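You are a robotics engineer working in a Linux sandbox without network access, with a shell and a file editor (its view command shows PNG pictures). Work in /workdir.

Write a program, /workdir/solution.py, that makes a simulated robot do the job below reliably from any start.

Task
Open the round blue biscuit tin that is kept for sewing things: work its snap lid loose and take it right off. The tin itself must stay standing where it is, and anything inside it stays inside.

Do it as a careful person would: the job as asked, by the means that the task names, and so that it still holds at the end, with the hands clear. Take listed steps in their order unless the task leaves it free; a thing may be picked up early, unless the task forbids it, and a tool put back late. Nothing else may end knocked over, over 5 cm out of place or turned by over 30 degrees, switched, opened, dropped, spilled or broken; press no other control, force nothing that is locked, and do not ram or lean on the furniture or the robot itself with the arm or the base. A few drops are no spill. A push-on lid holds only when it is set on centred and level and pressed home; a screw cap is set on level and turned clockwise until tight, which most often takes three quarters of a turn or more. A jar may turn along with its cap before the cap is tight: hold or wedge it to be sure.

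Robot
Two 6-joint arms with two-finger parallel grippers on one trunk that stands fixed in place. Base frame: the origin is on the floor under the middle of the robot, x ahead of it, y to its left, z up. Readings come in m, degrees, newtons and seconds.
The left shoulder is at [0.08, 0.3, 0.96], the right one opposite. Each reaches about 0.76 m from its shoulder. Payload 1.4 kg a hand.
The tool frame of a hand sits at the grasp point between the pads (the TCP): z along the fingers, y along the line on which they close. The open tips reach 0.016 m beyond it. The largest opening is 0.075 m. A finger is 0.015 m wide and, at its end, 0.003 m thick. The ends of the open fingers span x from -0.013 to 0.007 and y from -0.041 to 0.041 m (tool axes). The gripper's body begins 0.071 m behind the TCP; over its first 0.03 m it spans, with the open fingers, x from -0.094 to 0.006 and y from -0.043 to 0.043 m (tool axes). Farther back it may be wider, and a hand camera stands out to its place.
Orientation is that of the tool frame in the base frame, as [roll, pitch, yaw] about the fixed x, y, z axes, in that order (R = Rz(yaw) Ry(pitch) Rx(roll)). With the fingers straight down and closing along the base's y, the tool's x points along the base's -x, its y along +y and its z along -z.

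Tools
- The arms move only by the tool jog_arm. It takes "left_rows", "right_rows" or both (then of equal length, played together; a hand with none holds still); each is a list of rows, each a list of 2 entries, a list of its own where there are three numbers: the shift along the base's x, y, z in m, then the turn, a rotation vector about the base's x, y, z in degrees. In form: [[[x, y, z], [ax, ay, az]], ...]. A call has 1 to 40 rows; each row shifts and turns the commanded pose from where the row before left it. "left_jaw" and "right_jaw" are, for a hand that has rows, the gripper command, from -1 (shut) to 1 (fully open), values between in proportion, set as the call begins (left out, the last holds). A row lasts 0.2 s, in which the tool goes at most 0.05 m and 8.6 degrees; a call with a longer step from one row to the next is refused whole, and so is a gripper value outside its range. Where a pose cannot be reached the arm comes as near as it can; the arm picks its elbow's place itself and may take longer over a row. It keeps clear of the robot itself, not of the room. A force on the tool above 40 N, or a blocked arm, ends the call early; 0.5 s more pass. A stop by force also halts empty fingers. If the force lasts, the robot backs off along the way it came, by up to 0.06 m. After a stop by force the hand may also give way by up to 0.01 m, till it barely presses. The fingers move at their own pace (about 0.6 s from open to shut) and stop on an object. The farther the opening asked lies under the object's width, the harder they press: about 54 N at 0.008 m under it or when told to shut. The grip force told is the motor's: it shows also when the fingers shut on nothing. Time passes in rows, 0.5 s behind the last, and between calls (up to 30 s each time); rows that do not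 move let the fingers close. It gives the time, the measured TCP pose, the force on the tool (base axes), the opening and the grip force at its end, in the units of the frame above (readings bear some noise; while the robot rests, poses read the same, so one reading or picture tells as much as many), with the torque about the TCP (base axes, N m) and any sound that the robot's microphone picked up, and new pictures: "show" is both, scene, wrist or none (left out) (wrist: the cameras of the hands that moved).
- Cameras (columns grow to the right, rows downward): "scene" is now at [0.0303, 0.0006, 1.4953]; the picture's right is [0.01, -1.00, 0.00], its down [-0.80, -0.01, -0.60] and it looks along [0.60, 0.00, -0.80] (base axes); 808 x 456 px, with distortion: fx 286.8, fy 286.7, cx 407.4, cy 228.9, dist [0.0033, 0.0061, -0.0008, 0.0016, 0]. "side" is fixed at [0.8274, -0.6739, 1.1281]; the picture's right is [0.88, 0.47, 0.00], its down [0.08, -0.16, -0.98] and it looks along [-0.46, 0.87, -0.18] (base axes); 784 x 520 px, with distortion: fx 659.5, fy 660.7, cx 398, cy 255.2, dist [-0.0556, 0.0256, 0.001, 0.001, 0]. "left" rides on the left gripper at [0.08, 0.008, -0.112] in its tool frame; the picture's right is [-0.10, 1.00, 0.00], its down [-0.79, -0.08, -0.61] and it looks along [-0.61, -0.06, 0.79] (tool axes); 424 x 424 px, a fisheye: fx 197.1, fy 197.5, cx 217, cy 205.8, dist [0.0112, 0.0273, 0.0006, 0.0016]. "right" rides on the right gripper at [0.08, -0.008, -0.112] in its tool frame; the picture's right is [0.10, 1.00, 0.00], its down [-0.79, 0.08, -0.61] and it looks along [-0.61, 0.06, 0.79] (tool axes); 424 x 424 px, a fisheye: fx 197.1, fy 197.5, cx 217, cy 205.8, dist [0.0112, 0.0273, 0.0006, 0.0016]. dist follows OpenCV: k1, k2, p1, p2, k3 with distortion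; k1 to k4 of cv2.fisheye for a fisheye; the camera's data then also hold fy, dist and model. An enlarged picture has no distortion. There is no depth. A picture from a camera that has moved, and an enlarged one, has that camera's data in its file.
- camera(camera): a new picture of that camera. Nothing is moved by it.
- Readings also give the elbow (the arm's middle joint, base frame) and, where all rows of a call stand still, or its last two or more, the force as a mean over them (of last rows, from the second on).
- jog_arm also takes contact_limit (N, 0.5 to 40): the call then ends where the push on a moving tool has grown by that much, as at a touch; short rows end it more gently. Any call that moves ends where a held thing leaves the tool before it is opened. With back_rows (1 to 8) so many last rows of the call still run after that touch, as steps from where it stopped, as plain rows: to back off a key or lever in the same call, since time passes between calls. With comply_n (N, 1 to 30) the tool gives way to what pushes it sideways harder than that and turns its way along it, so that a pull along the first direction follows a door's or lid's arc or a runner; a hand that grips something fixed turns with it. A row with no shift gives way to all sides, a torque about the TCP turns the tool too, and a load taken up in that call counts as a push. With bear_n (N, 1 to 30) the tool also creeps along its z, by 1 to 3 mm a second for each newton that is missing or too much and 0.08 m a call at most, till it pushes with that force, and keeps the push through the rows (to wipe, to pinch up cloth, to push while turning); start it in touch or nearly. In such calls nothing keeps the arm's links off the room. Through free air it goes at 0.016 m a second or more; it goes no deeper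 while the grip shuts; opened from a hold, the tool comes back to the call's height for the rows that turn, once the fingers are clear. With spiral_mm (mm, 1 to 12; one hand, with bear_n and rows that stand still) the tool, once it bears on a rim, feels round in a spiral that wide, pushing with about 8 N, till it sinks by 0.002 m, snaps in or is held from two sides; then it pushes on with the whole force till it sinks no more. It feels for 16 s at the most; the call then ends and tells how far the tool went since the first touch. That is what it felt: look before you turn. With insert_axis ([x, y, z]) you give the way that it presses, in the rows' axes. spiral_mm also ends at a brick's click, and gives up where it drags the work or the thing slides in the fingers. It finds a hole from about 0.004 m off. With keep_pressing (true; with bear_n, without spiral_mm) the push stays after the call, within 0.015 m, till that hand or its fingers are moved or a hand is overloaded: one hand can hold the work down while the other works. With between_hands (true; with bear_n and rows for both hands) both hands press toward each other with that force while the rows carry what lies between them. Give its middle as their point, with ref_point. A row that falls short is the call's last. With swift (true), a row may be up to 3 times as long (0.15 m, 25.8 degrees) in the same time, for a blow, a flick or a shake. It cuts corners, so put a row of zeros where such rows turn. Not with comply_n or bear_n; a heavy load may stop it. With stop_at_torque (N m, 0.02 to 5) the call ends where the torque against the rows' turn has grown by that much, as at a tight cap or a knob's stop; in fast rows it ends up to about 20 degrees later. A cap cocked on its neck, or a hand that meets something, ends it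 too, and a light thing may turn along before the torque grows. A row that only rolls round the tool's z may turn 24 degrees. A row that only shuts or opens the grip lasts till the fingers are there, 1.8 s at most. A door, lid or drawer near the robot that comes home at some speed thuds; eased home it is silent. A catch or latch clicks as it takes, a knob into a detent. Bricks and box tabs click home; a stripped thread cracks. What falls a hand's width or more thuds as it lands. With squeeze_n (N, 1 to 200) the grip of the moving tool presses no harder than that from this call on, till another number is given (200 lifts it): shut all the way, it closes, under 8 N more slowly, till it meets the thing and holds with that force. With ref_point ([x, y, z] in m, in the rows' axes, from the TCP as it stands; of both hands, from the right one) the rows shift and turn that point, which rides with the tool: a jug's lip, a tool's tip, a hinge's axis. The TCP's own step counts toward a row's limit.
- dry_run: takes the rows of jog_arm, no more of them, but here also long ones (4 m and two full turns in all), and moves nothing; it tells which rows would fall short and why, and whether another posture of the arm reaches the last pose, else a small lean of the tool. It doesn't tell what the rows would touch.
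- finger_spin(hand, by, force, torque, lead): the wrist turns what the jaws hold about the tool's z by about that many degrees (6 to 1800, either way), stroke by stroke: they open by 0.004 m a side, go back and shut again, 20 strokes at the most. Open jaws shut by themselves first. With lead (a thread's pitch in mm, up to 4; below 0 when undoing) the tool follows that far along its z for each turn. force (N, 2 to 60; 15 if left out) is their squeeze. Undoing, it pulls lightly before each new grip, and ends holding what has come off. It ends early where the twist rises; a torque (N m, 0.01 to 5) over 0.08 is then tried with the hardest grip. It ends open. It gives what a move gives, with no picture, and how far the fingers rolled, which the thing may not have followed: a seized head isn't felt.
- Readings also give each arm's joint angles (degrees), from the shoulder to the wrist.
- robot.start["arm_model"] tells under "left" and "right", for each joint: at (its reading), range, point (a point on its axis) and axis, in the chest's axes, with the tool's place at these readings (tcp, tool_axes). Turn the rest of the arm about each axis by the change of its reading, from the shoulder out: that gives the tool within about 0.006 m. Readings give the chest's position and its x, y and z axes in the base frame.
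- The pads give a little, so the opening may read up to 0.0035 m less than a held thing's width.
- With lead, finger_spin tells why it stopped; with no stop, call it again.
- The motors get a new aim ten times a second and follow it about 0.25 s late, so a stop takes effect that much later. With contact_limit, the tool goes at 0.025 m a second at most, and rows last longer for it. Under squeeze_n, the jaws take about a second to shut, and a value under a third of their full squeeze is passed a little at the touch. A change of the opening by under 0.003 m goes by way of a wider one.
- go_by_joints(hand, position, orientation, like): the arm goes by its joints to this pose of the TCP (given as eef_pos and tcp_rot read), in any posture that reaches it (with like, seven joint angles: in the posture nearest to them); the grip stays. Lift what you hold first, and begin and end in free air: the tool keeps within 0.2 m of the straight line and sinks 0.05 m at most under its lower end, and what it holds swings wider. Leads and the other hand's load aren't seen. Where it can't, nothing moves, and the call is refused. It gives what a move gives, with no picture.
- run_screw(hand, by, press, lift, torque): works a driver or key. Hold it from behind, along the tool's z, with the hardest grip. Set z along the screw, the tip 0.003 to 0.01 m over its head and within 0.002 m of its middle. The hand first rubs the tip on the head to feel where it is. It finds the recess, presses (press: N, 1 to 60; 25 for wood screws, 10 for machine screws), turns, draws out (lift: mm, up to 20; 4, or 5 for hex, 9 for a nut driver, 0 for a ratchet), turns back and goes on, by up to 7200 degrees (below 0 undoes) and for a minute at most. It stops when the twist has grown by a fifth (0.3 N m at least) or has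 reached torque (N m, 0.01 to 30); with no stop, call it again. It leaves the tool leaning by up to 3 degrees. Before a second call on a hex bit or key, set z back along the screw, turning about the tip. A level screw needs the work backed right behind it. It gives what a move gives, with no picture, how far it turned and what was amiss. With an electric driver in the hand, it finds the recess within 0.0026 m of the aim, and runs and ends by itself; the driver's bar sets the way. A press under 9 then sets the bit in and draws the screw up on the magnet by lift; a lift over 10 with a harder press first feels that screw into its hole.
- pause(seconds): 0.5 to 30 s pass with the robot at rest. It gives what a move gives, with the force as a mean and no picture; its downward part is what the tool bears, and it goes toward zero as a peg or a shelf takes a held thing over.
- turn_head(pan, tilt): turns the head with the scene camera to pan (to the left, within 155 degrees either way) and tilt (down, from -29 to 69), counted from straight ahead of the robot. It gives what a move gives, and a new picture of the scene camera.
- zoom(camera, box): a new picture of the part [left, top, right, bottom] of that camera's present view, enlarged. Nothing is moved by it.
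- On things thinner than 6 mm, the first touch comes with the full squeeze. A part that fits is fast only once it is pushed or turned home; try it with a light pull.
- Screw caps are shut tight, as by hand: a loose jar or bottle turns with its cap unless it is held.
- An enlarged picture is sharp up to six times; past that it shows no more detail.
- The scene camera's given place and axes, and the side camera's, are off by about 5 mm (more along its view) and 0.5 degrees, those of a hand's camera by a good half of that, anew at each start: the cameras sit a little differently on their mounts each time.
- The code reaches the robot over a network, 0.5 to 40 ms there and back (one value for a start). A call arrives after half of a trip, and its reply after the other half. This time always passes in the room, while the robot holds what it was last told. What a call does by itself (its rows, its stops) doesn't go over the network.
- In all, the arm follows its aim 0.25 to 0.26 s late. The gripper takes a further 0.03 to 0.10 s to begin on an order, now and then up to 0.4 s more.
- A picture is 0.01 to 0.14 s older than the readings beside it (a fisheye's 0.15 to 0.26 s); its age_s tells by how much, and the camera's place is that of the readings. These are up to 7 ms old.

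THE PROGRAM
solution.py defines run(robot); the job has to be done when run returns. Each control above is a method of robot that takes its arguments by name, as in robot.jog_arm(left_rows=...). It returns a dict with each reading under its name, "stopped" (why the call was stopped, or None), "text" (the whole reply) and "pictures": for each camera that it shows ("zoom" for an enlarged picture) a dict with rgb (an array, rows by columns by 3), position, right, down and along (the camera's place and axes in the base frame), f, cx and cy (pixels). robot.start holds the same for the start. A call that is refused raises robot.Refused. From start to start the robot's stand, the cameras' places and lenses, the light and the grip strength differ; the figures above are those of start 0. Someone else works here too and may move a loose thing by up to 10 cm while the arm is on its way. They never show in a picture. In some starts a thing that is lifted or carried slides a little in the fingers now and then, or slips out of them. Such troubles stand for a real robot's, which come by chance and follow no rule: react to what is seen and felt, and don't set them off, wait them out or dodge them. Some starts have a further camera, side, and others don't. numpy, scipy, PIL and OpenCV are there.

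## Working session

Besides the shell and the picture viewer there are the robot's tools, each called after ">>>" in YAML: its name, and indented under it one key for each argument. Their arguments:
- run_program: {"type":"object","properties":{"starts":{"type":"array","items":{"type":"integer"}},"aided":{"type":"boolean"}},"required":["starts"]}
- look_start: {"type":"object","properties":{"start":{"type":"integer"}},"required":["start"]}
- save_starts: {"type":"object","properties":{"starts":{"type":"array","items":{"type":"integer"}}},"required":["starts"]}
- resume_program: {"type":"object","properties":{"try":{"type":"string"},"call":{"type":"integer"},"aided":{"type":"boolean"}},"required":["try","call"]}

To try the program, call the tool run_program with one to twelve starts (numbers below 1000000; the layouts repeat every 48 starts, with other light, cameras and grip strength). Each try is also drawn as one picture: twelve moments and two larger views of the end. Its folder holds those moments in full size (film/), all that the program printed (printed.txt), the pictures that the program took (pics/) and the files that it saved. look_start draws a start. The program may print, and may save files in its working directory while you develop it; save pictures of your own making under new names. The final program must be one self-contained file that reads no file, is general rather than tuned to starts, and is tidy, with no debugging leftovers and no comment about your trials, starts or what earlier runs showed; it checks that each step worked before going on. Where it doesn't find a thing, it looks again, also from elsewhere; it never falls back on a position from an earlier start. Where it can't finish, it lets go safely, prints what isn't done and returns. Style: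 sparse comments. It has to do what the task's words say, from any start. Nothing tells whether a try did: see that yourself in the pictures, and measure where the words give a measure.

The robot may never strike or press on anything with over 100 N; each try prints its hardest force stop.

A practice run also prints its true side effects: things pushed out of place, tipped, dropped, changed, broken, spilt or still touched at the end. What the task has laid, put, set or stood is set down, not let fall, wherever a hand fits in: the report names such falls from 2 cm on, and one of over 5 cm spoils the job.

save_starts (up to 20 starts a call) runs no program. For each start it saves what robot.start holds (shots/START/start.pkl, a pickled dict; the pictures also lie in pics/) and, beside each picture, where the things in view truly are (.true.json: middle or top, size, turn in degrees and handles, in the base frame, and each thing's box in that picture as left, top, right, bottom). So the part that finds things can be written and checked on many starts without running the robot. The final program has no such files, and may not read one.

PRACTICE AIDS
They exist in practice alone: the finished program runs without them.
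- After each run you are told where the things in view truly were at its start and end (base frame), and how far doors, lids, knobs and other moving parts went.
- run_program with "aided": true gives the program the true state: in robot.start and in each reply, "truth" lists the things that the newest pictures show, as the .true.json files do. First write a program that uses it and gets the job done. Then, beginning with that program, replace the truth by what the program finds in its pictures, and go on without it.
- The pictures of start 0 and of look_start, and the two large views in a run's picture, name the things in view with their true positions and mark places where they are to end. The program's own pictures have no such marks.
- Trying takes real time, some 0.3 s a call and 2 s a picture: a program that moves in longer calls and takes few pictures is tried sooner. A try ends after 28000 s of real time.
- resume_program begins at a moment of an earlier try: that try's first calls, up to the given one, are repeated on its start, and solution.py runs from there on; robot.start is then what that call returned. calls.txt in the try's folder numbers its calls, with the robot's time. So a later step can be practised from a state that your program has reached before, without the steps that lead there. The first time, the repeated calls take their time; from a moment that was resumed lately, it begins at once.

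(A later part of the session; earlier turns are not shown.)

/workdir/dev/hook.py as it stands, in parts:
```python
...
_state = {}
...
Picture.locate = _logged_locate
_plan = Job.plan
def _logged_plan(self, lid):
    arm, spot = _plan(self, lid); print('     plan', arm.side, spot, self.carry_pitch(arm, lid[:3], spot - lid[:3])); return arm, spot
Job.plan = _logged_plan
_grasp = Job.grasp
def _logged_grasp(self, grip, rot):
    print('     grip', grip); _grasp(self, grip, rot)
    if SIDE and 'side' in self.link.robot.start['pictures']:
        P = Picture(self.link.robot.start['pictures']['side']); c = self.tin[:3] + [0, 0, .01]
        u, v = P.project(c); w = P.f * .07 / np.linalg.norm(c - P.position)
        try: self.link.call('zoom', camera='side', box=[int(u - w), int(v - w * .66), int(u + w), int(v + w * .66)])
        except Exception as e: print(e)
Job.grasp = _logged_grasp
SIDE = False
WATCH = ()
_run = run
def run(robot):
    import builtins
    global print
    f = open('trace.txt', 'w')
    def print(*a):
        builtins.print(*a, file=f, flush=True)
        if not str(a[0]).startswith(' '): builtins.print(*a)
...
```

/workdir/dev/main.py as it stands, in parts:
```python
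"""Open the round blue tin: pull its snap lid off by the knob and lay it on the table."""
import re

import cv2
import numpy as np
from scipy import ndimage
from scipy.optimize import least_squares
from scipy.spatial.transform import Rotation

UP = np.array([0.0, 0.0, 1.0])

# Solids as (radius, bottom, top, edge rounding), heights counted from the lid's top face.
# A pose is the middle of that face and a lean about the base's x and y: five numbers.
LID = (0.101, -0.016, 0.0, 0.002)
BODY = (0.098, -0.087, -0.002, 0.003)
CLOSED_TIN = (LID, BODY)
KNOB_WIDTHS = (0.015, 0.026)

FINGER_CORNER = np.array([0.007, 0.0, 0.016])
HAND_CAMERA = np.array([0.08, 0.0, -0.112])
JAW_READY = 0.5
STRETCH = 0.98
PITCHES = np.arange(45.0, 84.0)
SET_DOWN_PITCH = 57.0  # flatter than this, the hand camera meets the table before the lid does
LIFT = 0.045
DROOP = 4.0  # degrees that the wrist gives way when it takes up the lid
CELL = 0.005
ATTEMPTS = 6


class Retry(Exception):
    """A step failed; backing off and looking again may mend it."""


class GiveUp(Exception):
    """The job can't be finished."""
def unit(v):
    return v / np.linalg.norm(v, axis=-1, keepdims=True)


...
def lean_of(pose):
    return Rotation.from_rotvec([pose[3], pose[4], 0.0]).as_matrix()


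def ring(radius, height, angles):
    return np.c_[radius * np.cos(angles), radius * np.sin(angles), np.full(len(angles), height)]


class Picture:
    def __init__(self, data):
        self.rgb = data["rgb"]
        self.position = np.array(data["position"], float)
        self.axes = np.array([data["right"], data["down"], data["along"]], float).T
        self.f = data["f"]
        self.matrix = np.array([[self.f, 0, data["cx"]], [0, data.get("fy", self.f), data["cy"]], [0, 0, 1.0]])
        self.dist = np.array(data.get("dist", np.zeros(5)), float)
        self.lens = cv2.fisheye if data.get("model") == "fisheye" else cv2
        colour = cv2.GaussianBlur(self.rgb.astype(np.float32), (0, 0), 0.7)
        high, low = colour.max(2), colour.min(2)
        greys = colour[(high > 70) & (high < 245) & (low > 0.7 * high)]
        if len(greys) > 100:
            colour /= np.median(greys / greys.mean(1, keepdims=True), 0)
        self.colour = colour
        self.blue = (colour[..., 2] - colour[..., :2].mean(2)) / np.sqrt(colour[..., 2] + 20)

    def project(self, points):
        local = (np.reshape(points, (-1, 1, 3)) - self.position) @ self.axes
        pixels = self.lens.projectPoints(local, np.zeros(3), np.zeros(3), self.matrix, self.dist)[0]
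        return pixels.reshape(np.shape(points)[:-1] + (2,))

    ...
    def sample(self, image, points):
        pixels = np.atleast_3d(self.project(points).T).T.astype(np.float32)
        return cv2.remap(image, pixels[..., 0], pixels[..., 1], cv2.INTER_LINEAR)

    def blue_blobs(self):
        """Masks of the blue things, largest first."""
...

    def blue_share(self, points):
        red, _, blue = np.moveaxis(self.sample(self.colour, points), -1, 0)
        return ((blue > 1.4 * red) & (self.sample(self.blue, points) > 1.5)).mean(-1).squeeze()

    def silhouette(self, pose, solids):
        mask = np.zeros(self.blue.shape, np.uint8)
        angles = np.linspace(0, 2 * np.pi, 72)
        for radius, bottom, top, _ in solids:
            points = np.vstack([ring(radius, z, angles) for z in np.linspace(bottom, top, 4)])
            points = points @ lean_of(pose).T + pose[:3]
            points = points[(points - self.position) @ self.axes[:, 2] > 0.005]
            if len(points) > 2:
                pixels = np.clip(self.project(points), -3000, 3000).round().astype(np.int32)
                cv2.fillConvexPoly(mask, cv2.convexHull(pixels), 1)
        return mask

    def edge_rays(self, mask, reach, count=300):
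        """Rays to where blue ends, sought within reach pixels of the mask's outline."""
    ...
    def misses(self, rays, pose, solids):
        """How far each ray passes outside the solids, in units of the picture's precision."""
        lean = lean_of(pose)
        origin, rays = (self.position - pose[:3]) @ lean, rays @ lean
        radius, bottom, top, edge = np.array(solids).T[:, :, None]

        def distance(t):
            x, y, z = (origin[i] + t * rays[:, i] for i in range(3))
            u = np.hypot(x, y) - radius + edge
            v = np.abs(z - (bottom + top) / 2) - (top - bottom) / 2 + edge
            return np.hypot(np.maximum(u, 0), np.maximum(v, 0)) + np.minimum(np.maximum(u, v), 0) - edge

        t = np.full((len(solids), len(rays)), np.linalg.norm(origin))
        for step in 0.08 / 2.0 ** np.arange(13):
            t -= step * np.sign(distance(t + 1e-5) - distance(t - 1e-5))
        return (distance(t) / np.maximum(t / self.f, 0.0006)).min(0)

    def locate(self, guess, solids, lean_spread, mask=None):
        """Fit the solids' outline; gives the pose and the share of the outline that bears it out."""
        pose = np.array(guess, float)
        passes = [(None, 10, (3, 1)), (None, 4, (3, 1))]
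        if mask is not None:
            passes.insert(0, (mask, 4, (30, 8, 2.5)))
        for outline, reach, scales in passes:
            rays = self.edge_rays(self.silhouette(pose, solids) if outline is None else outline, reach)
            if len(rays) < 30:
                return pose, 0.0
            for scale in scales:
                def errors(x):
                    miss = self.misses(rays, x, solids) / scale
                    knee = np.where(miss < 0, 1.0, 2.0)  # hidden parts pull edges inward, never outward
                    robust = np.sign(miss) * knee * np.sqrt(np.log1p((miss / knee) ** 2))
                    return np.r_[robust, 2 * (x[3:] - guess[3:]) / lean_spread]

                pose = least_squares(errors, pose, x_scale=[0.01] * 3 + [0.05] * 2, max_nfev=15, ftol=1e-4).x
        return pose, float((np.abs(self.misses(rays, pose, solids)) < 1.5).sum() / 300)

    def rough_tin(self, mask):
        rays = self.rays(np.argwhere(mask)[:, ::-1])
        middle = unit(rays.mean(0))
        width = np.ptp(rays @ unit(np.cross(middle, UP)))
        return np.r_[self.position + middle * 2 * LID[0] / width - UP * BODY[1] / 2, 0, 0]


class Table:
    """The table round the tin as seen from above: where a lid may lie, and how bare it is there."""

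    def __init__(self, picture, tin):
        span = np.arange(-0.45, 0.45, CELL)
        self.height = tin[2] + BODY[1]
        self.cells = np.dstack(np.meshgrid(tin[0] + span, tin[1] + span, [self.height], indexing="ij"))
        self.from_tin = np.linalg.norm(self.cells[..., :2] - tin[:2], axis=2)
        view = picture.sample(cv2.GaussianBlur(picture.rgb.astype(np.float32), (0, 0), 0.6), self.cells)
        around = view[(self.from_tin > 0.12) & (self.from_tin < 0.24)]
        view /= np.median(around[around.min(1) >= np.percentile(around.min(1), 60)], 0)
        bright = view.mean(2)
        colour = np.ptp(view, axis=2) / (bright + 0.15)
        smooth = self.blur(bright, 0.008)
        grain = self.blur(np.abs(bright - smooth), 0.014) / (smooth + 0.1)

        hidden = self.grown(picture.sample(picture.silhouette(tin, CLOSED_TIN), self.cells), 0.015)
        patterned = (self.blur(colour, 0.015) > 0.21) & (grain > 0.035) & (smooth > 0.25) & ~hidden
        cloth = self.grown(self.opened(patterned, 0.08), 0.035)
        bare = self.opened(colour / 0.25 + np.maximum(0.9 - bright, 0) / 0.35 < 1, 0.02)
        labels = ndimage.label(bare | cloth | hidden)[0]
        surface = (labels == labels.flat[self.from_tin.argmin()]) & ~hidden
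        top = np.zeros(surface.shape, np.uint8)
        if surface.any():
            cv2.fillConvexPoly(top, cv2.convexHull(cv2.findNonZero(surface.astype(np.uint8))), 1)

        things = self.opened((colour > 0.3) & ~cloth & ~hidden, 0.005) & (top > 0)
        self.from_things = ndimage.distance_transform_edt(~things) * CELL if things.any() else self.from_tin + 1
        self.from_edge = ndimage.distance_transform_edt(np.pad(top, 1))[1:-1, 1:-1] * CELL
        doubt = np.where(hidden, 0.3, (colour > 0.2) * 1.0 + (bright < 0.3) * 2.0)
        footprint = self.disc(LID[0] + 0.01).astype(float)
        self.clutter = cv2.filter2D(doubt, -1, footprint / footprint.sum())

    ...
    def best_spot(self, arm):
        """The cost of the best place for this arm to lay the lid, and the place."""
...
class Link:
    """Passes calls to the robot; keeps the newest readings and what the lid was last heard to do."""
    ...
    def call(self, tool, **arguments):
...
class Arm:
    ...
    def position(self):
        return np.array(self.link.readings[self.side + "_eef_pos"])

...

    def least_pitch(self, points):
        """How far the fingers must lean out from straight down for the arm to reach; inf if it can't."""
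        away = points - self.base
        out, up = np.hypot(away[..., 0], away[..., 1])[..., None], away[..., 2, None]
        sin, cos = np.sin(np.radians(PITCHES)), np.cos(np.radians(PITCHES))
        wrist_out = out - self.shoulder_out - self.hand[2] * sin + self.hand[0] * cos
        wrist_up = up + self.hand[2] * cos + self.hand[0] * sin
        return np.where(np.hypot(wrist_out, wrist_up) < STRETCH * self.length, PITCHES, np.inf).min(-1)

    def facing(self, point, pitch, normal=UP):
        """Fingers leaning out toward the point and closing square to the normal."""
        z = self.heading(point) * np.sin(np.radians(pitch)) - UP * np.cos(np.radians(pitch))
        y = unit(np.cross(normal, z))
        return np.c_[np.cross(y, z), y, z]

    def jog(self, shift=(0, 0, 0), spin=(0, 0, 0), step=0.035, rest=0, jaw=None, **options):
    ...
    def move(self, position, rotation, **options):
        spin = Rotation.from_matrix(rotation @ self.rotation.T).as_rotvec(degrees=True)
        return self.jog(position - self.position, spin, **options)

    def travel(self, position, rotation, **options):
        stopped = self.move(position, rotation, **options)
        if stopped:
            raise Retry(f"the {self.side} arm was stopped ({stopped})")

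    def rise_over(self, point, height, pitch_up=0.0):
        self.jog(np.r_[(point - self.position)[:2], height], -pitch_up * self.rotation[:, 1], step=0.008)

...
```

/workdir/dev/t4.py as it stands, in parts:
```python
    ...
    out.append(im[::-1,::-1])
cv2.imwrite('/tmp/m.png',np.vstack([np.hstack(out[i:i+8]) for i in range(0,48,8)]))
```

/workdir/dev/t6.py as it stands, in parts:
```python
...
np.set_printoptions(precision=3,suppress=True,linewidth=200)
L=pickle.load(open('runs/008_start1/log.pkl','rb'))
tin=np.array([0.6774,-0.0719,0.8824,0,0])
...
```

View /workdir/runs/012_start12/film.png

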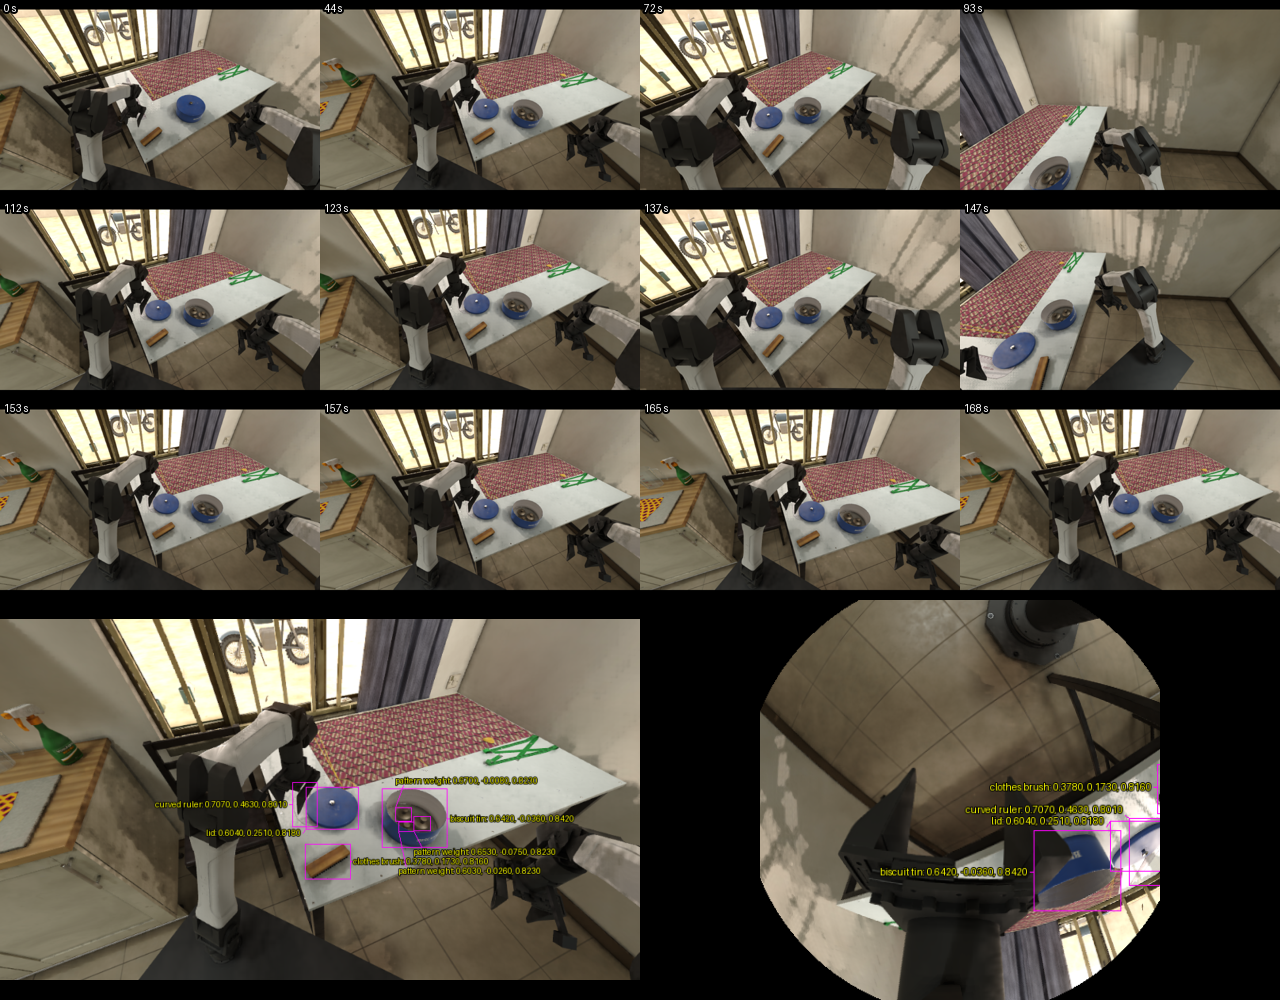

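```bash
cd /workdir && cp dev/main.py dev/main_v1.py && python3 - <<'E'
s=open('dev/main.py').read()

# ---- header
a=s.index('import re\n'); b=s.index('class Retry')
s=s[:a]+'''import re
from collections import namedtuple

import cv2
import numpy as np
from scipy import ndimage
from scipy.optimize import least_squares
from scipy.spatial.transform import Rotation

UP = np.array([0.0, 0.0, 1.0])

# A pose is five numbers: the middle of the lid's top face (for the tin: of the shut lid's) and a lean
# about the base's x and y. A solid is a cylinder with rounded edges, placed relative to a pose.
Solid = namedtuple("Solid", "radius bottom top edge origin axes", defaults=(np.zeros(3), np.eye(3)))
LID = Solid(0.101, -0.016, 0.0, 0.002)
BODY = Solid(0.098, -0.087, -0.002, 0.003)
CLOSED_TIN = (LID, BODY)
KNOB_WIDTHS = (0.015, 0.026)

FINGER_CORNER = np.array([0.007, 0.0, 0.016])
HAND_CAMERA = np.array([0.08, 0.0, -0.112])
JAW_READY = 0.5
STRETCH = 0.98
PITCHES = np.arange(45.0, 84.0)
TABLE_PITCH = 57.0  # with the fingers any flatter, the hand camera meets the table before the lid does
DROOP = 4.0  # degrees that the wrist gives way when it takes up the lid
LIFT = 0.045
CELL = 0.005
ATTEMPTS = 6


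'''+s[b:]

s=s.replace('''class Picture:
''','''def placed(solid, pose):
    lean = lean_of(pose)
    return pose[:3] + lean @ solid.origin, lean @ solid.axes


def grid(reach, step):
    span = np.arange(-round(reach / step), round(reach / step) + 1) * step
    return np.dstack(np.meshgrid(span, span, [0.0], indexing="ij"))


class Picture:
''')
s=s.replace('''        self.blue = (colour[..., 2] - colour[..., :2].mean(2)) / np.sqrt(colour[..., 2] + 20)
''','''        self.blue = (colour[..., 2] - colour[..., :2].mean(2)) / np.sqrt(colour[..., 2] + 20)
        self.paint = ((colour[..., 2] > 1.4 * colour[..., 0]) & (self.blue > 1.5)).astype(np.float32)
''')
a=s.index('    def blue_share'); b=s.index('    def silhouette')
s=s[:a]+s[b:]
s=s.replace('''        for radius, bottom, top, _ in solids:
            points = np.vstack([ring(radius, z, angles) for z in np.linspace(bottom, top, 4)])
            points = points @ lean_of(pose).T + pose[:3]
''','''        for solid in solids:
            origin, axes = placed(solid, pose)
            points = np.vstack([ring(solid.radius, z, angles) for z in np.linspace(solid.bottom, solid.top, 4)])
            points = points @ axes.T + origin
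''')
s=s.replace('''        lean = lean_of(pose)
        origin, rays = (self.position - pose[:3]) @ lean, rays @ lean
        radius, bottom, top, edge = np.array(solids).T[:, :, None]

        def distance(t):
            x, y, z = (origin[i] + t * rays[:, i] for i in range(3))
''','''        places = [placed(solid, pose) for solid in solids]
        eyes = np.array([(self.position - origin) @ axes for origin, axes in places])[:, None]
        rays = np.array([rays @ axes for _, axes in places])
        radius, bottom, top, edge = np.array([solid[:4] for solid in solids]).T[:, :, None]

        def distance(t):
            x, y, z = (eyes[..., i] + t * rays[..., i] for i in range(3))
''')
s=s.replace("        t = np.full((len(solids), len(rays)), np.linalg.norm(origin))\n","        t = np.zeros(rays.shape[:2]) - (eyes * rays).sum(2)\n")
s=s.replace('''        return np.r_[self.position + middle * 2 * LID[0] / width - UP * BODY[1] / 2, 0, 0]
''','''        return np.r_[self.position + middle * 2 * LID.radius / width - UP * BODY.bottom / 2, 0, 0]

    def find_foot(self, tin):
        """The tin's pose from where its wall meets the table, sought round a former pose; None if not there."""
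        arc = np.arctan2(*(self.position - tin[:3])[1::-1]) + np.linspace(-1.3, 1.3, 20)
        heights = np.array([0.002, 0.005, 0.01, 0.04, -0.002, -0.005, -0.01])
        points = np.vstack([ring(BODY.radius - 0.001, BODY.bottom + 0.001 + height, arc) for height in heights])
        weights = np.repeat(np.sign(heights), len(arc)) / (3 * len(arc))
        place = tin[:3]
        for reach, step in ((0.12, 0.008), (0.008, 0.001)):
            places = place + grid(reach, step).reshape(-1, 3)
            score = self.sample(self.paint, places[:, None] + points) @ weights
            score -= np.linalg.norm(places - tin[:3], axis=1)
            place = places[score.argmax()]
        return np.r_[place, 0, 0] if score.max() > 0.5 else None

    def find_lid(self, tin):
        """The pose of a loose lid on the tin's rim, leaning on the tin or on the table; None if not seen."""
        wall = self.silhouette(tin, [BODY]) > self.silhouette(tin, [BODY._replace(bottom=BODY.top)])
        evidence = np.where(self.paint > 0, ~wall, -1).astype(np.float32)
        offsets = grid(0.4, 0.01).reshape(-1, 3)
        distance = np.linalg.norm(offsets, axis=1)
        rests = [(0.008, 0.0, distance < 0.11), (BODY.bottom - LID.bottom, 0.0, distance > 0.18)]
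        for lean in np.radians([12, 25, 35, 45, 60]):
            height = BODY.bottom + LID.radius * np.sin(lean) - LID.bottom * np.cos(lean)
            out = BODY.radius + min(LID.radius * np.cos(lean), -BODY.bottom / np.tan(lean) - LID.radius * np.cos(lean))
            rests.append((height, lean, np.abs(distance - out - 0.005) < 0.025))
        poses = np.vstack([
            np.c_[tin[:3] + offsets[near] + height * UP, lean * np.cross(UP, unit(offsets[near] + 1e-9))[:, :2]]
            for height, lean, near in rests
        ])
        leans = Rotation.from_rotvec(np.c_[poses[:, 3:], np.zeros(len(poses))]).as_matrix()
        count = np.arange(80)
        face = ring(LID.radius * np.sqrt((count + 0.5) / 80), 0.0, 2.4 * count)
        share = self.sample(evidence, poses[:, None, :3] + face @ leans.transpose(0, 2, 1)).mean(1)
        sight = self.position - poses[:, :3]
        best = np.argmax(share * np.maximum((leans[..., 2] * sight).sum(1), 0) / np.linalg.norm(sight, axis=1) ** 3)
        pose, support = self.locate(poses[best], [LID], 0.1)
        return pose if share[best] > 0.3 and support > 0.3 else None
''')

s=s.replace('''    def __init__(self, picture, tin):
        span = np.arange(-0.45, 0.45, CELL)
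        self.height = tin[2] + BODY[1]
        self.cells = np.dstack(np.meshgrid(tin[0] + span, tin[1] + span, [self.height], indexing="ij"))
''','''    def __init__(self, picture, tin, covered):
        self.cells = tin[:3] + BODY.bottom * UP + grid(0.45, CELL)
''')
s=s.replace("picture.sample(picture.silhouette(tin, CLOSED_TIN), self.cells)","picture.sample(covered, self.cells)")
s=s.replace("LID[0]","LID.radius").replace("BODY[0]","BODY.radius").replace("SET_DOWN_PITCH","TABLE_PITCH")

a=s.index('    def rise_over'); 
s=s[:a]+'''    def step_over(self, point, height, pitch_up=0.0):
        return self.jog(np.r_[(point - self.position)[:2], height], -pitch_up * self.rotation[:, 1], step=0.008)

    def sink(self, lowest, over=None):
        """Go on down in small steps till the soft arm stops following."""
        heights = [self.position[2]]
        while heights[-1] > lowest and not (len(heights) > 3 and heights[-4] - heights[-1] < 0.003):
            if self.step_over(self.position if over is None else over, -0.003):
                return
            heights.append(self.position[2])

    def holds_knob(self):
        return KNOB_WIDTHS[0] < self.opening < KNOB_WIDTHS[1]

    def withdraw(self, height):
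        """Open, rise clear of the tin and go back over the arm's starting place."""
        self.jog(rest=4, jaw=JAW_READY)
        rise = np.clip(height - self.position[2], 0.0, 0.07)
        if rise > 0:
            self.jog(rise * UP - 0.1 * rise * self.heading(self.position), step=0.015)
        clear = self.position - 0.06 * self.heading(self.position)
        self.move(np.r_[clear[:2], max(height, clear[2])], self.rotation)
        self.move(np.r_[self.home[0][:2], height], self.home[1], step=0.045)


class Job:
    def __init__(self, robot):
        self.link = Link(robot)
        self.arms = [Arm(self.link, side) for side in ("left", "right")]
        self.arm = None
        self.scene = None
        self.tin = None
        self.lid = None
        self.solids = CLOSED_TIN
        self.pulled = False

    def turn_head(self, pan, tilt):
        reply = self.link.call("turn_head", pan=float(np.clip(pan, -150, 150)), tilt=float(np.clip(tilt, -25, 68)))
        self.scene = Picture(reply["pictures"]["scene"])

    def face(self, point):
        away = point - self.scene.position
        self.turn_head(*np.degrees([np.arctan2(away[1], away[0]), np.arctan2(-away[2], np.hypot(*away[:2]))]))

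    def close_up(self, pose, radius=0.19):
        point = pose[:3] - 0.03 * UP
        size = np.array(self.scene.rgb.shape[1::-1])
        half = np.minimum(self.scene.f * radius / np.linalg.norm(point - self.scene.position) / size[1], 0.49) * size
        middle = np.clip(self.scene.project(point), half, size - 1 - half)
        box = [int(v) for v in np.r_[middle - half, middle + half]]
        return Picture(self.link.call("zoom", camera="scene", box=box)["pictures"]["zoom"])

    def spot_closed_tin(self):
        for mask in self.scene.blue_blobs()[:3]:
            guess = self.scene.rough_tin(mask)
            if np.hypot(*guess[:2]) > 1.5 or not 0.4 < guess[2] < 1.3:
                continue
            pose, support = self.scene.locate(guess, CLOSED_TIN, 1e-4, mask)
            if support > 0.4:
                return pose
        return None

    def find_closed_tin(self):
        self.scene = self.link.picture("scene")
        for view in [None] + [(pan, tilt) for tilt in (48, 25, 65) for pan in (0, 40, -40)]:
            if view:
                self.turn_head(*view)
            pose = self.spot_closed_tin()
            if pose is None:
                continue
            self.face(pose[:3])
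            picture = self.close_up(pose)
            for mask in picture.blue_blobs()[:1]:
                pose, support = picture.locate(pose, CLOSED_TIN, 1e-4, mask)
                if support > 0.55:
                    self.tin = self.lid = pose
                    return
        raise Retry("the tin is not to be seen")

    def find_loose_lid(self):
        self.scene = self.link.picture("scene")
        tin = self.close_up(self.tin, 0.24).find_foot(self.tin)
        if tin is None:
            raise Retry("the tin is not to be seen standing")
        self.tin = tin
        picture = self.close_up(tin, 0.36)
        lid = picture.find_lid(tin)
        if lid is None:
            raise Retry("the lid is not to be seen on or near the tin")
        lean = lean_of(lid)
        self.lid, self.solids = lid, (LID, BODY._replace(origin=(tin - lid)[:3] @ lean, axes=lean.T))

    def lid_lies_clear(self):
        gap = np.linalg.norm((self.lid - self.tin)[:2]) - BODY.radius - LID.radius
        return gap > 0.005 and np.degrees(np.linalg.norm(self.lid[3:])) < 10

    def tin_shift(self):
        tin = self.close_up(self.tin).find_foot(self.tin)
        return np.inf if tin is None else np.linalg.norm(tin - self.tin)

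    def plan(self):
        """Choose the arm and the place for the lid."""
        table = Table(self.scene, self.tin, self.scene.silhouette(self.lid, self.solids))
        options = []
        for arm in self.arms:
            cost, spot = table.best_spot(arm)
            pitch = self.grip_pitch(arm, self.lid, spot)
            options.append((cost + 0.003 * pitch + 0.02 * max(pitch - 70, 0), arm, spot))
        cost, arm, spot = min(options, key=lambda option: option[0])
        if not np.isfinite(cost):
            raise Retry("no arm reaches both the knob and a free place for the lid")
        return arm, spot

    def grip_pitch(self, arm, lid, spot):
        """The pitch at which the arm can lift the lid and carry it to the spot."""
        raised = lid[:3] + (self.rise() + 0.015) * UP
        way = (spot - self.lid[:3]) * [1, 1, 0]
        return max(TABLE_PITCH, *arm.least_pitch(np.array([raised, raised + way])))

    def rise(self):
        return LIFT + self.tin[2] - self.lid[2]

    def see_from_hand(self, guess, lean_spread):
        """The lid's pose as the arm's own readings would have it."""
        for _ in range(2):
            picture = self.link.picture(self.arm.side)
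            for mask in picture.blue_blobs()[:1]:
                pose, support = picture.locate(guess, self.solids, lean_spread, mask)
                if support > 0.35 and np.linalg.norm((pose - self.lid)[3:]) < 0.25:
                    return pose
            self.arm.jog(0.015 * UP - 0.03 * self.arm.heading(guess[:3]), rest=2)
        raise Retry("the hand camera doesn't make out the lid")

    def reading_error(self, seen):
        return lean_of(seen) @ lean_of(self.lid).T

    def grip_pose(self, seen, spot):
        """The fingers' corners rest on the lid, with the knob well inside the pads."""
        arm = self.arm
        normal = lean_of(seen) @ UP
        rotation = arm.facing(seen[:3], min(self.grip_pitch(arm, seen, spot), PITCHES[-1]), normal)
        target = seen[:3] - normal * (normal @ rotation @ FINGER_CORNER) - 0.005 * arm.heading(seen[:3])
        # The readings' lean error sits mostly in the wrist: it turns the camera's view, not the arm's moves.
        return arm.position + (target - arm.position) @ self.reading_error(seen), rotation

    def approach(self, spot):
        arm, lid = self.arm, self.lid
        height = self.tin[2] + 0.12
        if arm.position[2] < height - 0.02:
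            arm.travel(np.r_[arm.position[:2], height], arm.rotation, step=0.045, jaw=JAW_READY)
        rotation = arm.facing(lid[:3], self.grip_pitch(arm, lid, spot))
        arm.travel(np.r_[lid[:2], height] - 0.11 * arm.heading(lid[:3]), rotation, rest=2, jaw=JAW_READY)
        first = self.see_from_hand(lid, 0.1)
        if np.linalg.norm((first - lid)[:2]) > 0.06:
            raise Retry("the lid is no longer where it was")

        grip, rotation = self.grip_pose(first, spot)
        normal = lean_of(first) @ UP
        hover = max(0.035, 0.045 - normal @ rotation @ HAND_CAMERA)
        arm.travel(grip + hover * normal - 0.04 * arm.heading(grip), rotation, step=0.02, rest=2)
        moved = self.tin_shift()
        seen = self.see_from_hand(first, 0.01)
        if moved > 0.015 or np.linalg.norm((seen - first)[:2]) > 0.025:
            raise Retry("the tin is no longer where it was")
        return seen

    def grasp(self, grip, rotation):
        arm = self.arm
        normal = lean_of(self.lid) @ UP
        for offset in (0.0, -0.008, 0.008):
            place = grip + offset * arm.heading(grip)
            for height, step in ((0.028, 0.015), (0.016, 0.006), (0.007, 0.005)):
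                arm.travel(place + height * normal, rotation, step=step)
            arm.sink(place[2] - 0.012, over=place)
            if np.linalg.norm((arm.position - place)[:2]) > 0.009 or arm.position[2] > place[2] + 0.011:
                raise Retry("the fingers didn't get down beside the knob")
            arm.jog(rest=6, jaw=-1, squeeze_n=200)
            if arm.holds_knob():
                return
            arm.jog(rest=4, jaw=JAW_READY)
            arm.jog(0.03 * normal, step=0.01)
        raise Retry("the fingers missed the knob")

    def check_hold(self):
        if not self.arm.holds_knob():
            raise Retry("the lid slipped out of the fingers")

    def loosen(self, start):
        """Pull gently till the lid rises; if the tin comes along, put it back and rock the lid as well."""
        arm = self.arm
        self.pulled = True
        for rock in (0, 3, 6):
            for pull in np.arange(0.006, 0.09, 0.006):
                arm.step_over(start, 0.006)
                self.check_hold()
                if arm.position[2] > start[2] + 0.009:
                    if self.link.lid_loose or self.tin_shift() < 0.005:
                        return
                    break
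                if rock and pull > 0.015 and not self.link.lid_loose:
                    for share in (1, -2, 1):
                        arm.jog(spin=share * rock * arm.heading(start))
            arm.jog(-pull * UP, step=0.004)
        raise GiveUp("the lid doesn't come loose")

    def lift(self, start):
        arm, height = self.arm, start[2] + self.rise()
        for step in range(14):
            missing = height - arm.position[2]
            if missing < 0.003 and step > 2:
                break
            arm.step_over(start, np.clip(missing, 0.003, 0.013), DROOP / 3 * (step < 3))
            self.check_hold()
        if arm.position[2] < height - 0.01 or 0.025 < self.tin_shift():
            raise Retry("the lid didn't come clear of the tin")

    def carry(self, start, seen, spot):
        arm = self.arm
        rest = start + spot - LID.bottom * UP - self.lid[:3]
        upright = arm.frame(start).T @ self.reading_error(seen) @ UP
        pitch = np.degrees(np.arccos(-arm.rotation[2, 2]))
        for share in (0.3, 1.0):
            place = np.r_[(start + share * (rest - start))[:2], start[2] + self.rise() + 0.015]
            arm.move(place, arm.facing(place, pitch, arm.frame(place) @ upright), step=0.03)
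            self.check_hold()
            if np.linalg.norm((arm.position - place)[:2]) > 0.03:
                raise Retry("the arm didn't get to the lid's place")

        level = pitch - DROOP
        pitch = max(min(level, TABLE_PITCH - np.degrees(upright[0])), arm.least_pitch(rest + 0.02 * UP))
        clearance = 0.02 + LID.radius * np.sin(np.radians(abs(level - pitch)))
        arm.move(rest + clearance * UP, arm.facing(rest, pitch, arm.frame(rest) @ upright), step=0.02)
        self.check_hold()
        arm.jog(-max(arm.position[2] - rest[2], 0.015) * UP, step=0.008)

    def let_go(self):
        """Lower a held lid till it is borne, let it swivel flat in a light grip, and take the hand away."""
        arm = self.arm
        if arm is None:
            return
        if arm.holds_knob():
            lowest = self.tin[2] + BODY.bottom - 0.02
            arm.sink(lowest)
            arm.jog(rest=4, jaw=-1, squeeze_n=3)
            arm.sink(lowest)
        arm.withdraw(self.tin[2] + 0.12)
        self.arm = None

    def survey(self):
        if self.pulled:
            self.find_loose_lid()
        else:
            self.find_closed_tin()

    def move_lid(self):
        self.arm, spot = self.plan()
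        seen = self.approach(spot)
        self.grasp(*self.grip_pose(seen, spot))
        start = self.arm.position
        self.loosen(start)
        self.lift(start)
        self.carry(start, seen, spot)


def run(robot):
    job = Job(robot)
    for attempts_left in range(ATTEMPTS, -1, -1):
        try:
            job.survey()
            if job.lid_lies_clear():
                print("Done: the lid is off and lies beside the tin.")
                return
            if attempts_left:
                job.move_lid()
        except Retry as trouble:
            print(f"Looking again: {trouble}.")
        except (GiveUp, robot.Refused) as trouble:
            print(f"Stopping: {trouble}.")
            break
        finally:
            job.let_go()
    print("Not done: the lid was not seen to lie clear of the standing tin.")
'''
s=s.replace('''    def least_pitch(self, points):''','''    def frame(self, point):
        heading = self.heading(point)
        return np.c_[heading, np.cross(UP, heading), UP]

    def least_pitch(self, points):''')
open('dev/main.py','w').write(s)

h=open('dev/hook.py').read()
a=h.index('_plan = Job.plan'); b=h.index('_grasp = Job.grasp')
h=h[:a]+'''_plan = Job.plan
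def _logged_plan(self):
    arm, spot = _plan(self); print('     plan', arm.side, spot, self.grip_pitch(arm, self.lid, spot)); return arm, spot
Job.plan = _logged_plan
_foot = Picture.find_foot
def _logged_foot(self, tin):
    p = _foot(self, tin); print('     foot', None if p is None else (p - tin)[:2]); return p
Picture.find_foot = _logged_foot
DROP = {}
_carry = Job.carry
def _dropping_carry(self, start, seen, spot):
    key = tuple(np.round(self.link.robot.start['left_eef_pos'], 4))
    share = DROP.get(key, DROP.get('all'))
    if share is not None and not _state.get('dropped'):
        _state['dropped'] = True
        way = (spot - self.lid[:3]) * [1, 1, 0]
        self.arm.jog(share * way + 0.012 * UP, step=0.03)
        self.arm.jog(rest=3, jaw=0.0); self.arm.jog(rest=4, jaw=-1); self.check_hold()
    return _carry(self, start, seen, spot)
Job.carry = _dropping_carry
'''+h[b:]
open('dev/hook.py','w').write(h)
E
cat > dev/t7.py <<'E'
import sys,pickle,glob,time,numpy as np
sys.path.insert(0,'dev')
from main import *
np.set_printoptions(precision=3,suppress=True,linewidth=200)
for d in sys.argv[1:]:
    L=pickle.load(open(d+'/log.pkl','rb')); tin=None; out=[]; n=0
    for e in L:
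        if e['cam']!='zoom' or e['tags'][0].startswith('_'): continue
        P=Picture(e['P']); T={x['name']:x for x in e['truth'] or []}
        if tin is None:
            b=P.blue_blobs(); tin,s=P.locate(P.rough_tin(b[0]),CLOSED_TIN,1e-4,b[0]); t0=np.array(T['biscuit tin']['centre']); bias=tin[:3]-t0-[0,0,.045]; out.append('sup %.2f'%s)
        n+=1
        if n>5: break
        t=time.time(); f=P.find_foot(tin); t=time.time()-t
        tr=(np.array(T['biscuit tin']['centre'])-t0)[:2] if 'biscuit tin' in T else 0
        out.append('%s %s'%(e['tags'][1][:5], None if f is None else np.round(1000*((f-tin)[:2]-tr)).astype(int)))
        if n==1 or 'verify' in e['tags'] or 'find_tin' in e['tags']:
            t=time.time(); l=P.find_lid(tin); t=time.time()-t
            if 'lid' in T: out.append('lid %s'%(None if l is None else (np.round(1000*(l[:3]-bias-T['lid']['centre']+[0,0,.001])).astype(int).tolist(),round(np.degrees(np.hypot(*l[3:]))),T['lid']['tilt']),))
    print(d[5:],' | '.join(out),'%.1fs'%t)
E
python3 dev/t7.py runs/008_start1 runs/012_start*
```

```text
008_start1 sup 0.88 | look_ [1 0] | lid ([-14, 2, 5], 4, 0) | check [1 0] | lift [ 97 -13] | look_ [ 1 -1] | lid ([-48, 7, 29], 2, 6) | check [ 1 -1] 0.0s
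012_start10 sup 0.91 | look_ [0 0] | lid ([-10, 0, 2], 5, 0) | check [0 0] | lift [0 0] | verif [1 0] | lid ([5, 3, -3], 1, 0) 0.4s
012_start11 sup 0.92 | look_ [0 1] | lid ([-15, 2, 5], 5, 0) | check [0 0] | lift [1 0] | verif [1 1] | lid ([6, 3, -6], 1, 0) 0.3s
012_start12 sup 0.94 | look_ [0 0] | lid ([-20, 4, 10], 6, 0) | check [0 0] | lift [0 0] | look_ [3 1] | lid ([-4, 2, 3], 2, 1) | look_ [3 1] | lid ([5, 4, -4], 0, 1) 0.3s
012_start13 sup 0.94 | look_ [0 0] | lid ([-20, 0, 10], 5, 0) | check [0 0] | lift [-1 -1] | verif [-1 -1] | lid ([5, 4, -4], 0, 0) 0.3s
012_start14 sup 0.94 | look_ [1 0] | lid ([-12, -1, 4], 4, 0) | check [0 1] | lift [1 0] | verif [1 0] | lid ([-1, 3, -4], 0, 0) 0.3s
012_start15 sup 0.91 | look_ [0 0] | lid ([-19, 3, 11], 5, 0) | check [0 0] | look_ [0 0] | lid ([-23, 3, 15], 5, 0) | check [0 0] | look_ [0 0] | lid ([-11, 1, 3], 5, 0) 0.3s
012_start16 sup 0.93 | look_ [0 1] | lid ([-13, 2, 3], 6, 0) | check [0 0] | lift [0 0] | verif [1 1] | lid ([6, 2, -8], 1, 0) 0.4s
012_start17 sup 0.87 | look_ [1 0] | lid ([-13, 1, 5], 4, 0) | check [ 0 -1] | lift [0 0] | verif [0 0] | lid ([2, 3, -3], 0, 0) 0.3s
012_start18 sup 0.93 | look_ [0 0] | lid ([-31, 3, 18], 5, 0) | check [0 0] | lift [-1 -1] | verif [0 0] | lid ([6, 4, -5], 1, 0) 0.3s
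012_start7 sup 0.92 | look_ [-1  0] | lid ([-19, 3, 10], 5, 0) | check [0 1] | lift [-1  1] | verif [-1  1] | lid ([2, 3, -3], 1, 0) 0.3s
012_start8 sup 0.94 | look_ [0 0] | lid ([-14, 0, 5], 5, 0) | check [0 0] | lift [-1  0] | verif [0 0] | lid ([6, 3, -5], 0, 0) 0.4s
012_start9 sup 0.89 | look_ [0 0] | lid ([-13, 0, 4], 5, 0) | check [1 0] | lift [1 1] | verif [1 1] | lid ([8, 4, -6], 1, 0) 0.4s
```

```bash
cd /workdir && python3 - <<'E'
s=open('dev/main.py').read()
s=s.replace("def locate(self, guess, solids, lean_spread, mask=None):","def locate(self, guess, solids, lean_spread, mask=None, height_spread=np.inf):")
s=s.replace("return np.r_[robust, 2 * (x[3:] - guess[3:]) / lean_spread]","return np.r_[robust, 2 * (x - guess)[2:] / [height_spread, lean_spread, lean_spread]]")
s=s.replace("self.locate(poses[best], [LID], 0.1)","self.locate(poses[best], [LID], 0.05, height_spread=0.001)")
a=s.index("        place = tin[:3]\n        for reach, step"); b=s.index("    def find_lid")
s=s[:a]+'''        for reach in (0.024, 0.12):
            place = tin[:3]
            for offsets in (grid(reach, 0.008), grid(0.008, 0.001)):
                places = place + offsets.reshape(-1, 3)
                score = self.sample(self.paint, places[:, None] + points) @ weights
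                place = places[score.argmax()]
            if score.max() > 0.6:
                return np.r_[place, 0, 0]
        return None

'''+s[b:]
open('dev/main.py','w').write(s)
E
python3 dev/t7.py runs/008_start1 runs/012_start*
```

```text
008_start1 sup 0.88 | look_ [1 0] | lid ([-17, 3, 8], 4, 0) | check [1 0] | lift [1 0] | look_ [ 1 -1] | lid None | check [ 1 -1] 0.0s
012_start10 sup 0.91 | look_ [0 0] | lid ([-16, 2, 8], 5, 0) | check [0 0] | lift [0 0] | verif [1 0] | lid ([4, 2, 0], 1, 0) 0.3s
012_start11 sup 0.92 | look_ [0 1] | lid ([-17, 3, 8], 5, 0) | check [0 0] | lift [1 0] | verif [1 1] | lid ([1, 2, -1], 0, 0) 0.3s
012_start12 sup 0.94 | look_ [0 0] | lid ([-17, 3, 8], 5, 0) | check [0 0] | lift [0 0] | look_ [3 1] | lid ([3, 3, -2], 0, 1) | look_ [3 1] | lid ([3, 3, -2], 0, 1) 0.4s
012_start13 sup 0.94 | look_ [0 0] | lid ([-18, 0, 8], 4, 0) | check [0 0] | lift [-1 -1] | verif [-1 -1] | lid ([1, 2, 0], 0, 0) 0.3s
012_start14 sup 0.94 | look_ [1 0] | lid ([-16, 0, 8], 4, 0) | check [0 1] | lift [1 0] | verif [1 0] | lid ([-3, 2, -1], 0, 0) 0.4s
012_start15 sup 0.91 | look_ [0 0] | lid ([-16, 2, 8], 5, 0) | check [0 0] | look_ [0 0] | lid ([-17, 2, 8], 5, 0) | check [0 0] | look_ [0 0] | lid ([-16, 2, 8], 5, 0) 0.3s
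012_start16 sup 0.93 | look_ [0 1] | lid ([-19, 4, 8], 6, 0) | check [0 0] | lift [0 0] | verif [1 1] | lid ([0, 1, -1], 0, 0) 0.3s
012_start17 sup 0.87 | look_ [1 0] | lid ([-15, 1, 8], 4, 0) | check [ 0 -1] | lift [0 0] | verif [0 0] | lid ([0, 2, 0], 1, 0) 0.3s
012_start18 sup 0.93 | look_ [0 0] | lid ([-19, 1, 8], 5, 0) | check [0 0] | lift [-1 -1] | verif [0 0] | lid ([3, 2, -1], 0, 0) 0.3s
012_start7 sup 0.92 | look_ [-1  0] | lid ([-18, 3, 8], 5, 0) | check [0 1] | lift [-1  1] | verif [-1  1] | lid ([1, 2, -1], 1, 0) 0.3s
012_start8 sup 0.94 | look_ [0 0] | lid ([-18, 0, 8], 5, 0) | check [0 0] | lift [-1  0] | verif [0 0] | lid ([2, 2, -1], 0, 0) 0.3s
012_start9 sup 0.89 | look_ [0 0] | lid ([-18, 2, 8], 5, 0) | check [1 0] | lift [1 1] | verif [1 1] | lid ([3, 2, -1], 0, 0) 0.3s
```

```bash
cd /workdir && cat > dev/t8.py <<'E'
import sys,pickle,glob,time,numpy as np
sys.path.insert(0,'dev')
import main
from main import *
np.set_printoptions(precision=3,suppress=True,linewidth=200)
L=pickle.load(open('runs/008_start1/log.pkl','rb'))
Z=[e for e in L if e['cam']=='zoom' and 'find_tin' in e['tags']]
P=Picture(Z[0]['P']); b=P.blue_blobs(); tin,s=P.locate(P.rough_tin(b[0]),CLOSED_TIN,1e-4,b[0])
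ims=[]
loc=Picture.locate
def lo(self,g,*a,**k):
    p,s=loc(self,g,*a,**k); print('guess',g-tin,'fit',p-tin,s); self.g=g; self.p=p; return p,s
Picture.locate=lo
for e in Z[:2]:
    P=Picture(e['P']); P.find_lid(tin); im=cv2.resize(P.rgb,None,fx=2,fy=2)
    for q,c in ((P.g,(255,255,0)),(P.p,(0,255,0))):
        cs=cv2.findContours(cv2.resize(P.silhouette(q,[LID]),None,fx=2,fy=2),0,1)[0]; cv2.drawContours(im,cs,-1,c,1)
    r=P.edge_rays(P.silhouette(P.p,[LID]),4)
    for u in P.project(P.position+r): cv2.circle(im,tuple((2*u+.5).round().astype(int).tolist()),1,(255,0,0),-1)
    h,w=im.shape[:2]; ims.append(im[h//8:-h//8,w//4:-w//4])
cv2.imwrite('/tmp/m.png',np.hstack(ims)[...,::-1])
E
python3 dev/t8.py
```

```text
guess [-0.01   0.     0.008 -0.     0.   ] fit [-0.017  0.003  0.008 -0.023 -0.071] 0.5266666666666666
guess [-0.01   0.     0.008 -0.     0.   ] fit [-0.017 -0.001  0.009  0.038 -0.099] 0.26666666666666666
```

View /tmp/m.png

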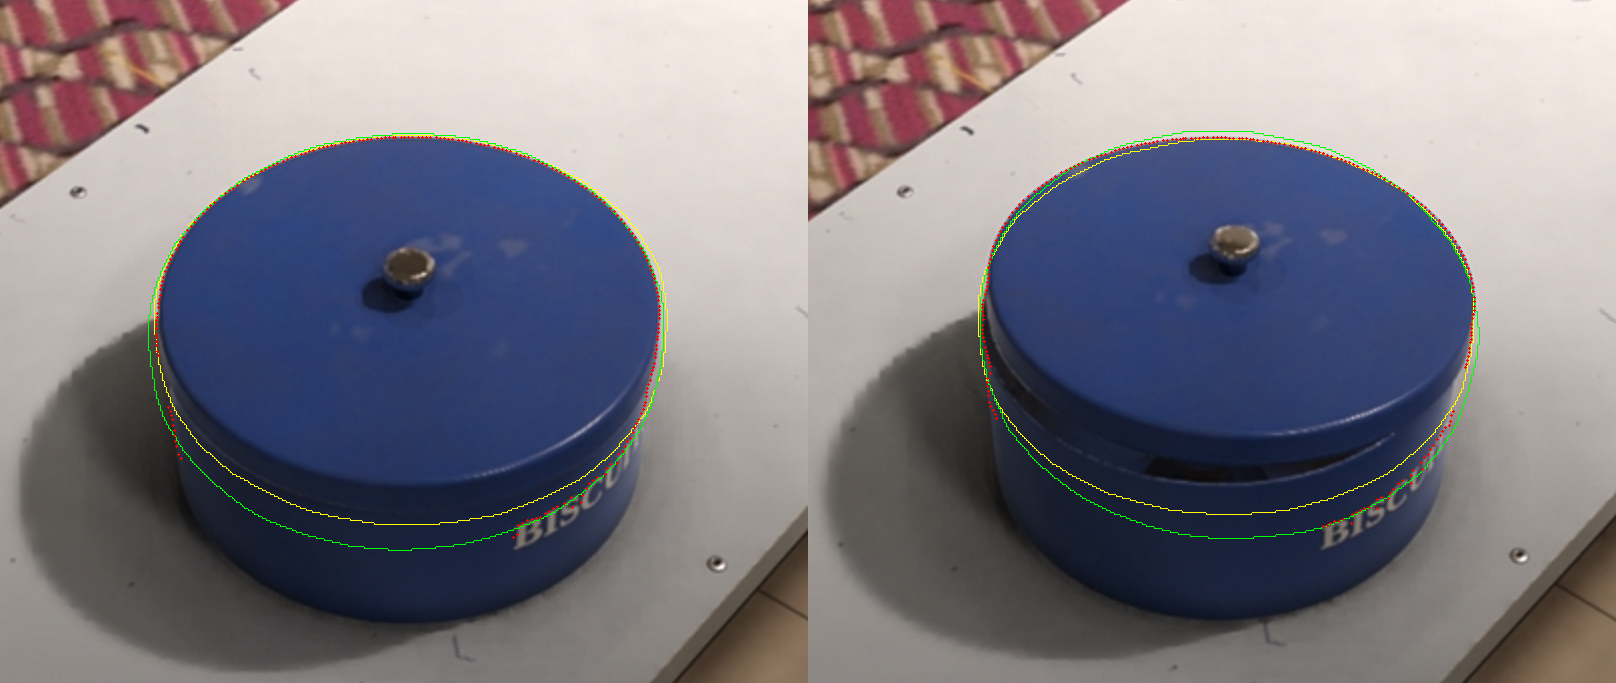

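```bash
cd /workdir && python3 - <<'E'
s=open('dev/main.py').read()
s=s.replace("def locate(self, guess, solids, lean_spread, mask=None, height_spread=np.inf):","def locate(self, guess, solids, lean_spread, mask=None):")
s=s.replace("return np.r_[robust, 2 * (x - guess)[2:] / [height_spread, lean_spread, lean_spread]]","return np.r_[robust, 2 * (x - guess)[3:] / lean_spread]")
s=s.replace('''        pose, support = self.locate(poses[best], [LID], 0.05, height_spread=0.001)
        return pose if share[best] > 0.3 and support > 0.3 else None
''','''        return self.centre_on_knob(poses[best]) if share[best] > 0.3 else None

    def centre_on_knob(self, lid):
        """The lid's pose, slid in its own plane to where the bare metal knob shows."""
        shifts = grid(0.06, 0.002) @ lean_of(lid).T
        blue = self.sample(self.blue, lid[:3] + KNOB_TOP * lean_of(lid) @ UP + shifts)
        dip = (cv2.GaussianBlur(blue, (0, 0), 6) - cv2.GaussianBlur(blue, (0, 0), 2.5)) / np.median(blue)
        dip[np.linalg.norm(shifts, axis=2) > 0.04] = 0
        return lid + np.r_[shifts.reshape(-1, 3)[dip.argmax()], 0, 0] if dip.max() > 0.15 else None
''')
s=s.replace("KNOB_WIDTHS = (0.015, 0.026)","KNOB_TOP = 0.017\nKNOB_WIDTHS = (0.015, 0.026)")
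open('dev/main.py','w').write(s)
E
sed 's/^        return lid + np.r_\[shifts/        print("%.2f"%dip.max(),end=" ")\n&/' dev/main.py > /tmp/main.py; sed "s#sys.path.insert(0,'dev')#sys.path.insert(0,'/tmp')#" dev/t7.py > /tmp/t7.py; python3 /tmp/t7.py runs/008_start1 runs/009* runs/011* runs/012_start* | sed 's/| \(check\|lift\|look_\|verif\) \[[^]]*\]//g'
```

```text
0.67 0.69 008_start1 sup 0.88  | lid ([-8, 0, 8], 0, 0)    | lid ([4, -3, -1], 0, 6)  0.0s
0.67 0.52 009_start1 sup 0.89  | lid ([-8, 0, 8], 0, 0)    | lid ([-1, 0, 0], 0, 0) 0.2s
0.67 0.53 009_start2 sup 0.91  | lid ([-8, 0, 8], 0, 0)    | lid ([0, 2, 0], 0, 0) 0.3s
0.64 0.45 011_start3 sup 0.94  | lid ([-8, -2, 8], 0, 0)    | lid ([-5, 0, 0], 0, 0) 0.2s
0.72 0.53 011_start6 sup 0.92  | lid ([-8, 0, 8], 0, 0)    | lid ([-2, 0, 0], 0, 0) 0.2s
0.70 0.45 012_start10 sup 0.91  | lid ([-8, -2, 8], 0, 0)    | lid ([0, -1, 0], 0, 0) 0.2s
0.66 0.55 012_start11 sup 0.92  | lid ([-8, 0, 8], 0, 0)    | lid ([-2, 1, 0], 0, 0) 0.2s
0.69 0.64 0.66 012_start12 sup 0.94  | lid ([-8, 0, 8], 0, 0)    | lid ([-1, 2, -1], 0, 1)  | lid ([-1, 2, -1], 0, 1) 0.2s
0.64 0.53 012_start13 sup 0.94  | lid ([-8, -2, 8], 0, 0)    | lid ([0, 1, 0], 0, 0) 0.2s
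0.69 0.47 012_start14 sup 0.94  | lid ([-8, -2, 8], 0, 0)    | lid ([-8, 1, 0], 0, 0) 0.2s
0.65 0.66 0.67 012_start15 sup 0.91  | lid ([-8, 0, 8], 0, 0)   | lid ([-8, 0, 8], 0, 0)   | lid ([-7, -1, 8], 0, 0) 0.2s
0.70 0.52 012_start16 sup 0.93  | lid ([-10, 2, 8], 0, 0)    | lid ([-5, 0, 0], 0, 0) 0.2s
0.67 0.52 012_start17 sup 0.87  | lid ([-6, 0, 8], 0, 0)    | lid ([-3, 2, 0], 0, 0) 0.2s
0.66 0.54 012_start18 sup 0.93  | lid ([-10, -2, 8], 0, 0)    | lid ([0, 2, 0], 0, 0) 0.2s
0.68 0.51 012_start7 sup 0.92  | lid ([-8, 0, 8], 0, 0)    | lid ([-4, 1, 0], 0, 0) 0.2s
0.65 0.47 012_start8 sup 0.94  | lid ([-8, -2, 8], 0, 0)    | lid ([0, 1, 0], 0, 0) 0.2s
0.67 0.48 012_start9 sup 0.89  | lid ([-8, 0, 8], 0, 0)    | lid ([0, 2, 0], 0, 0) 0.2s
```

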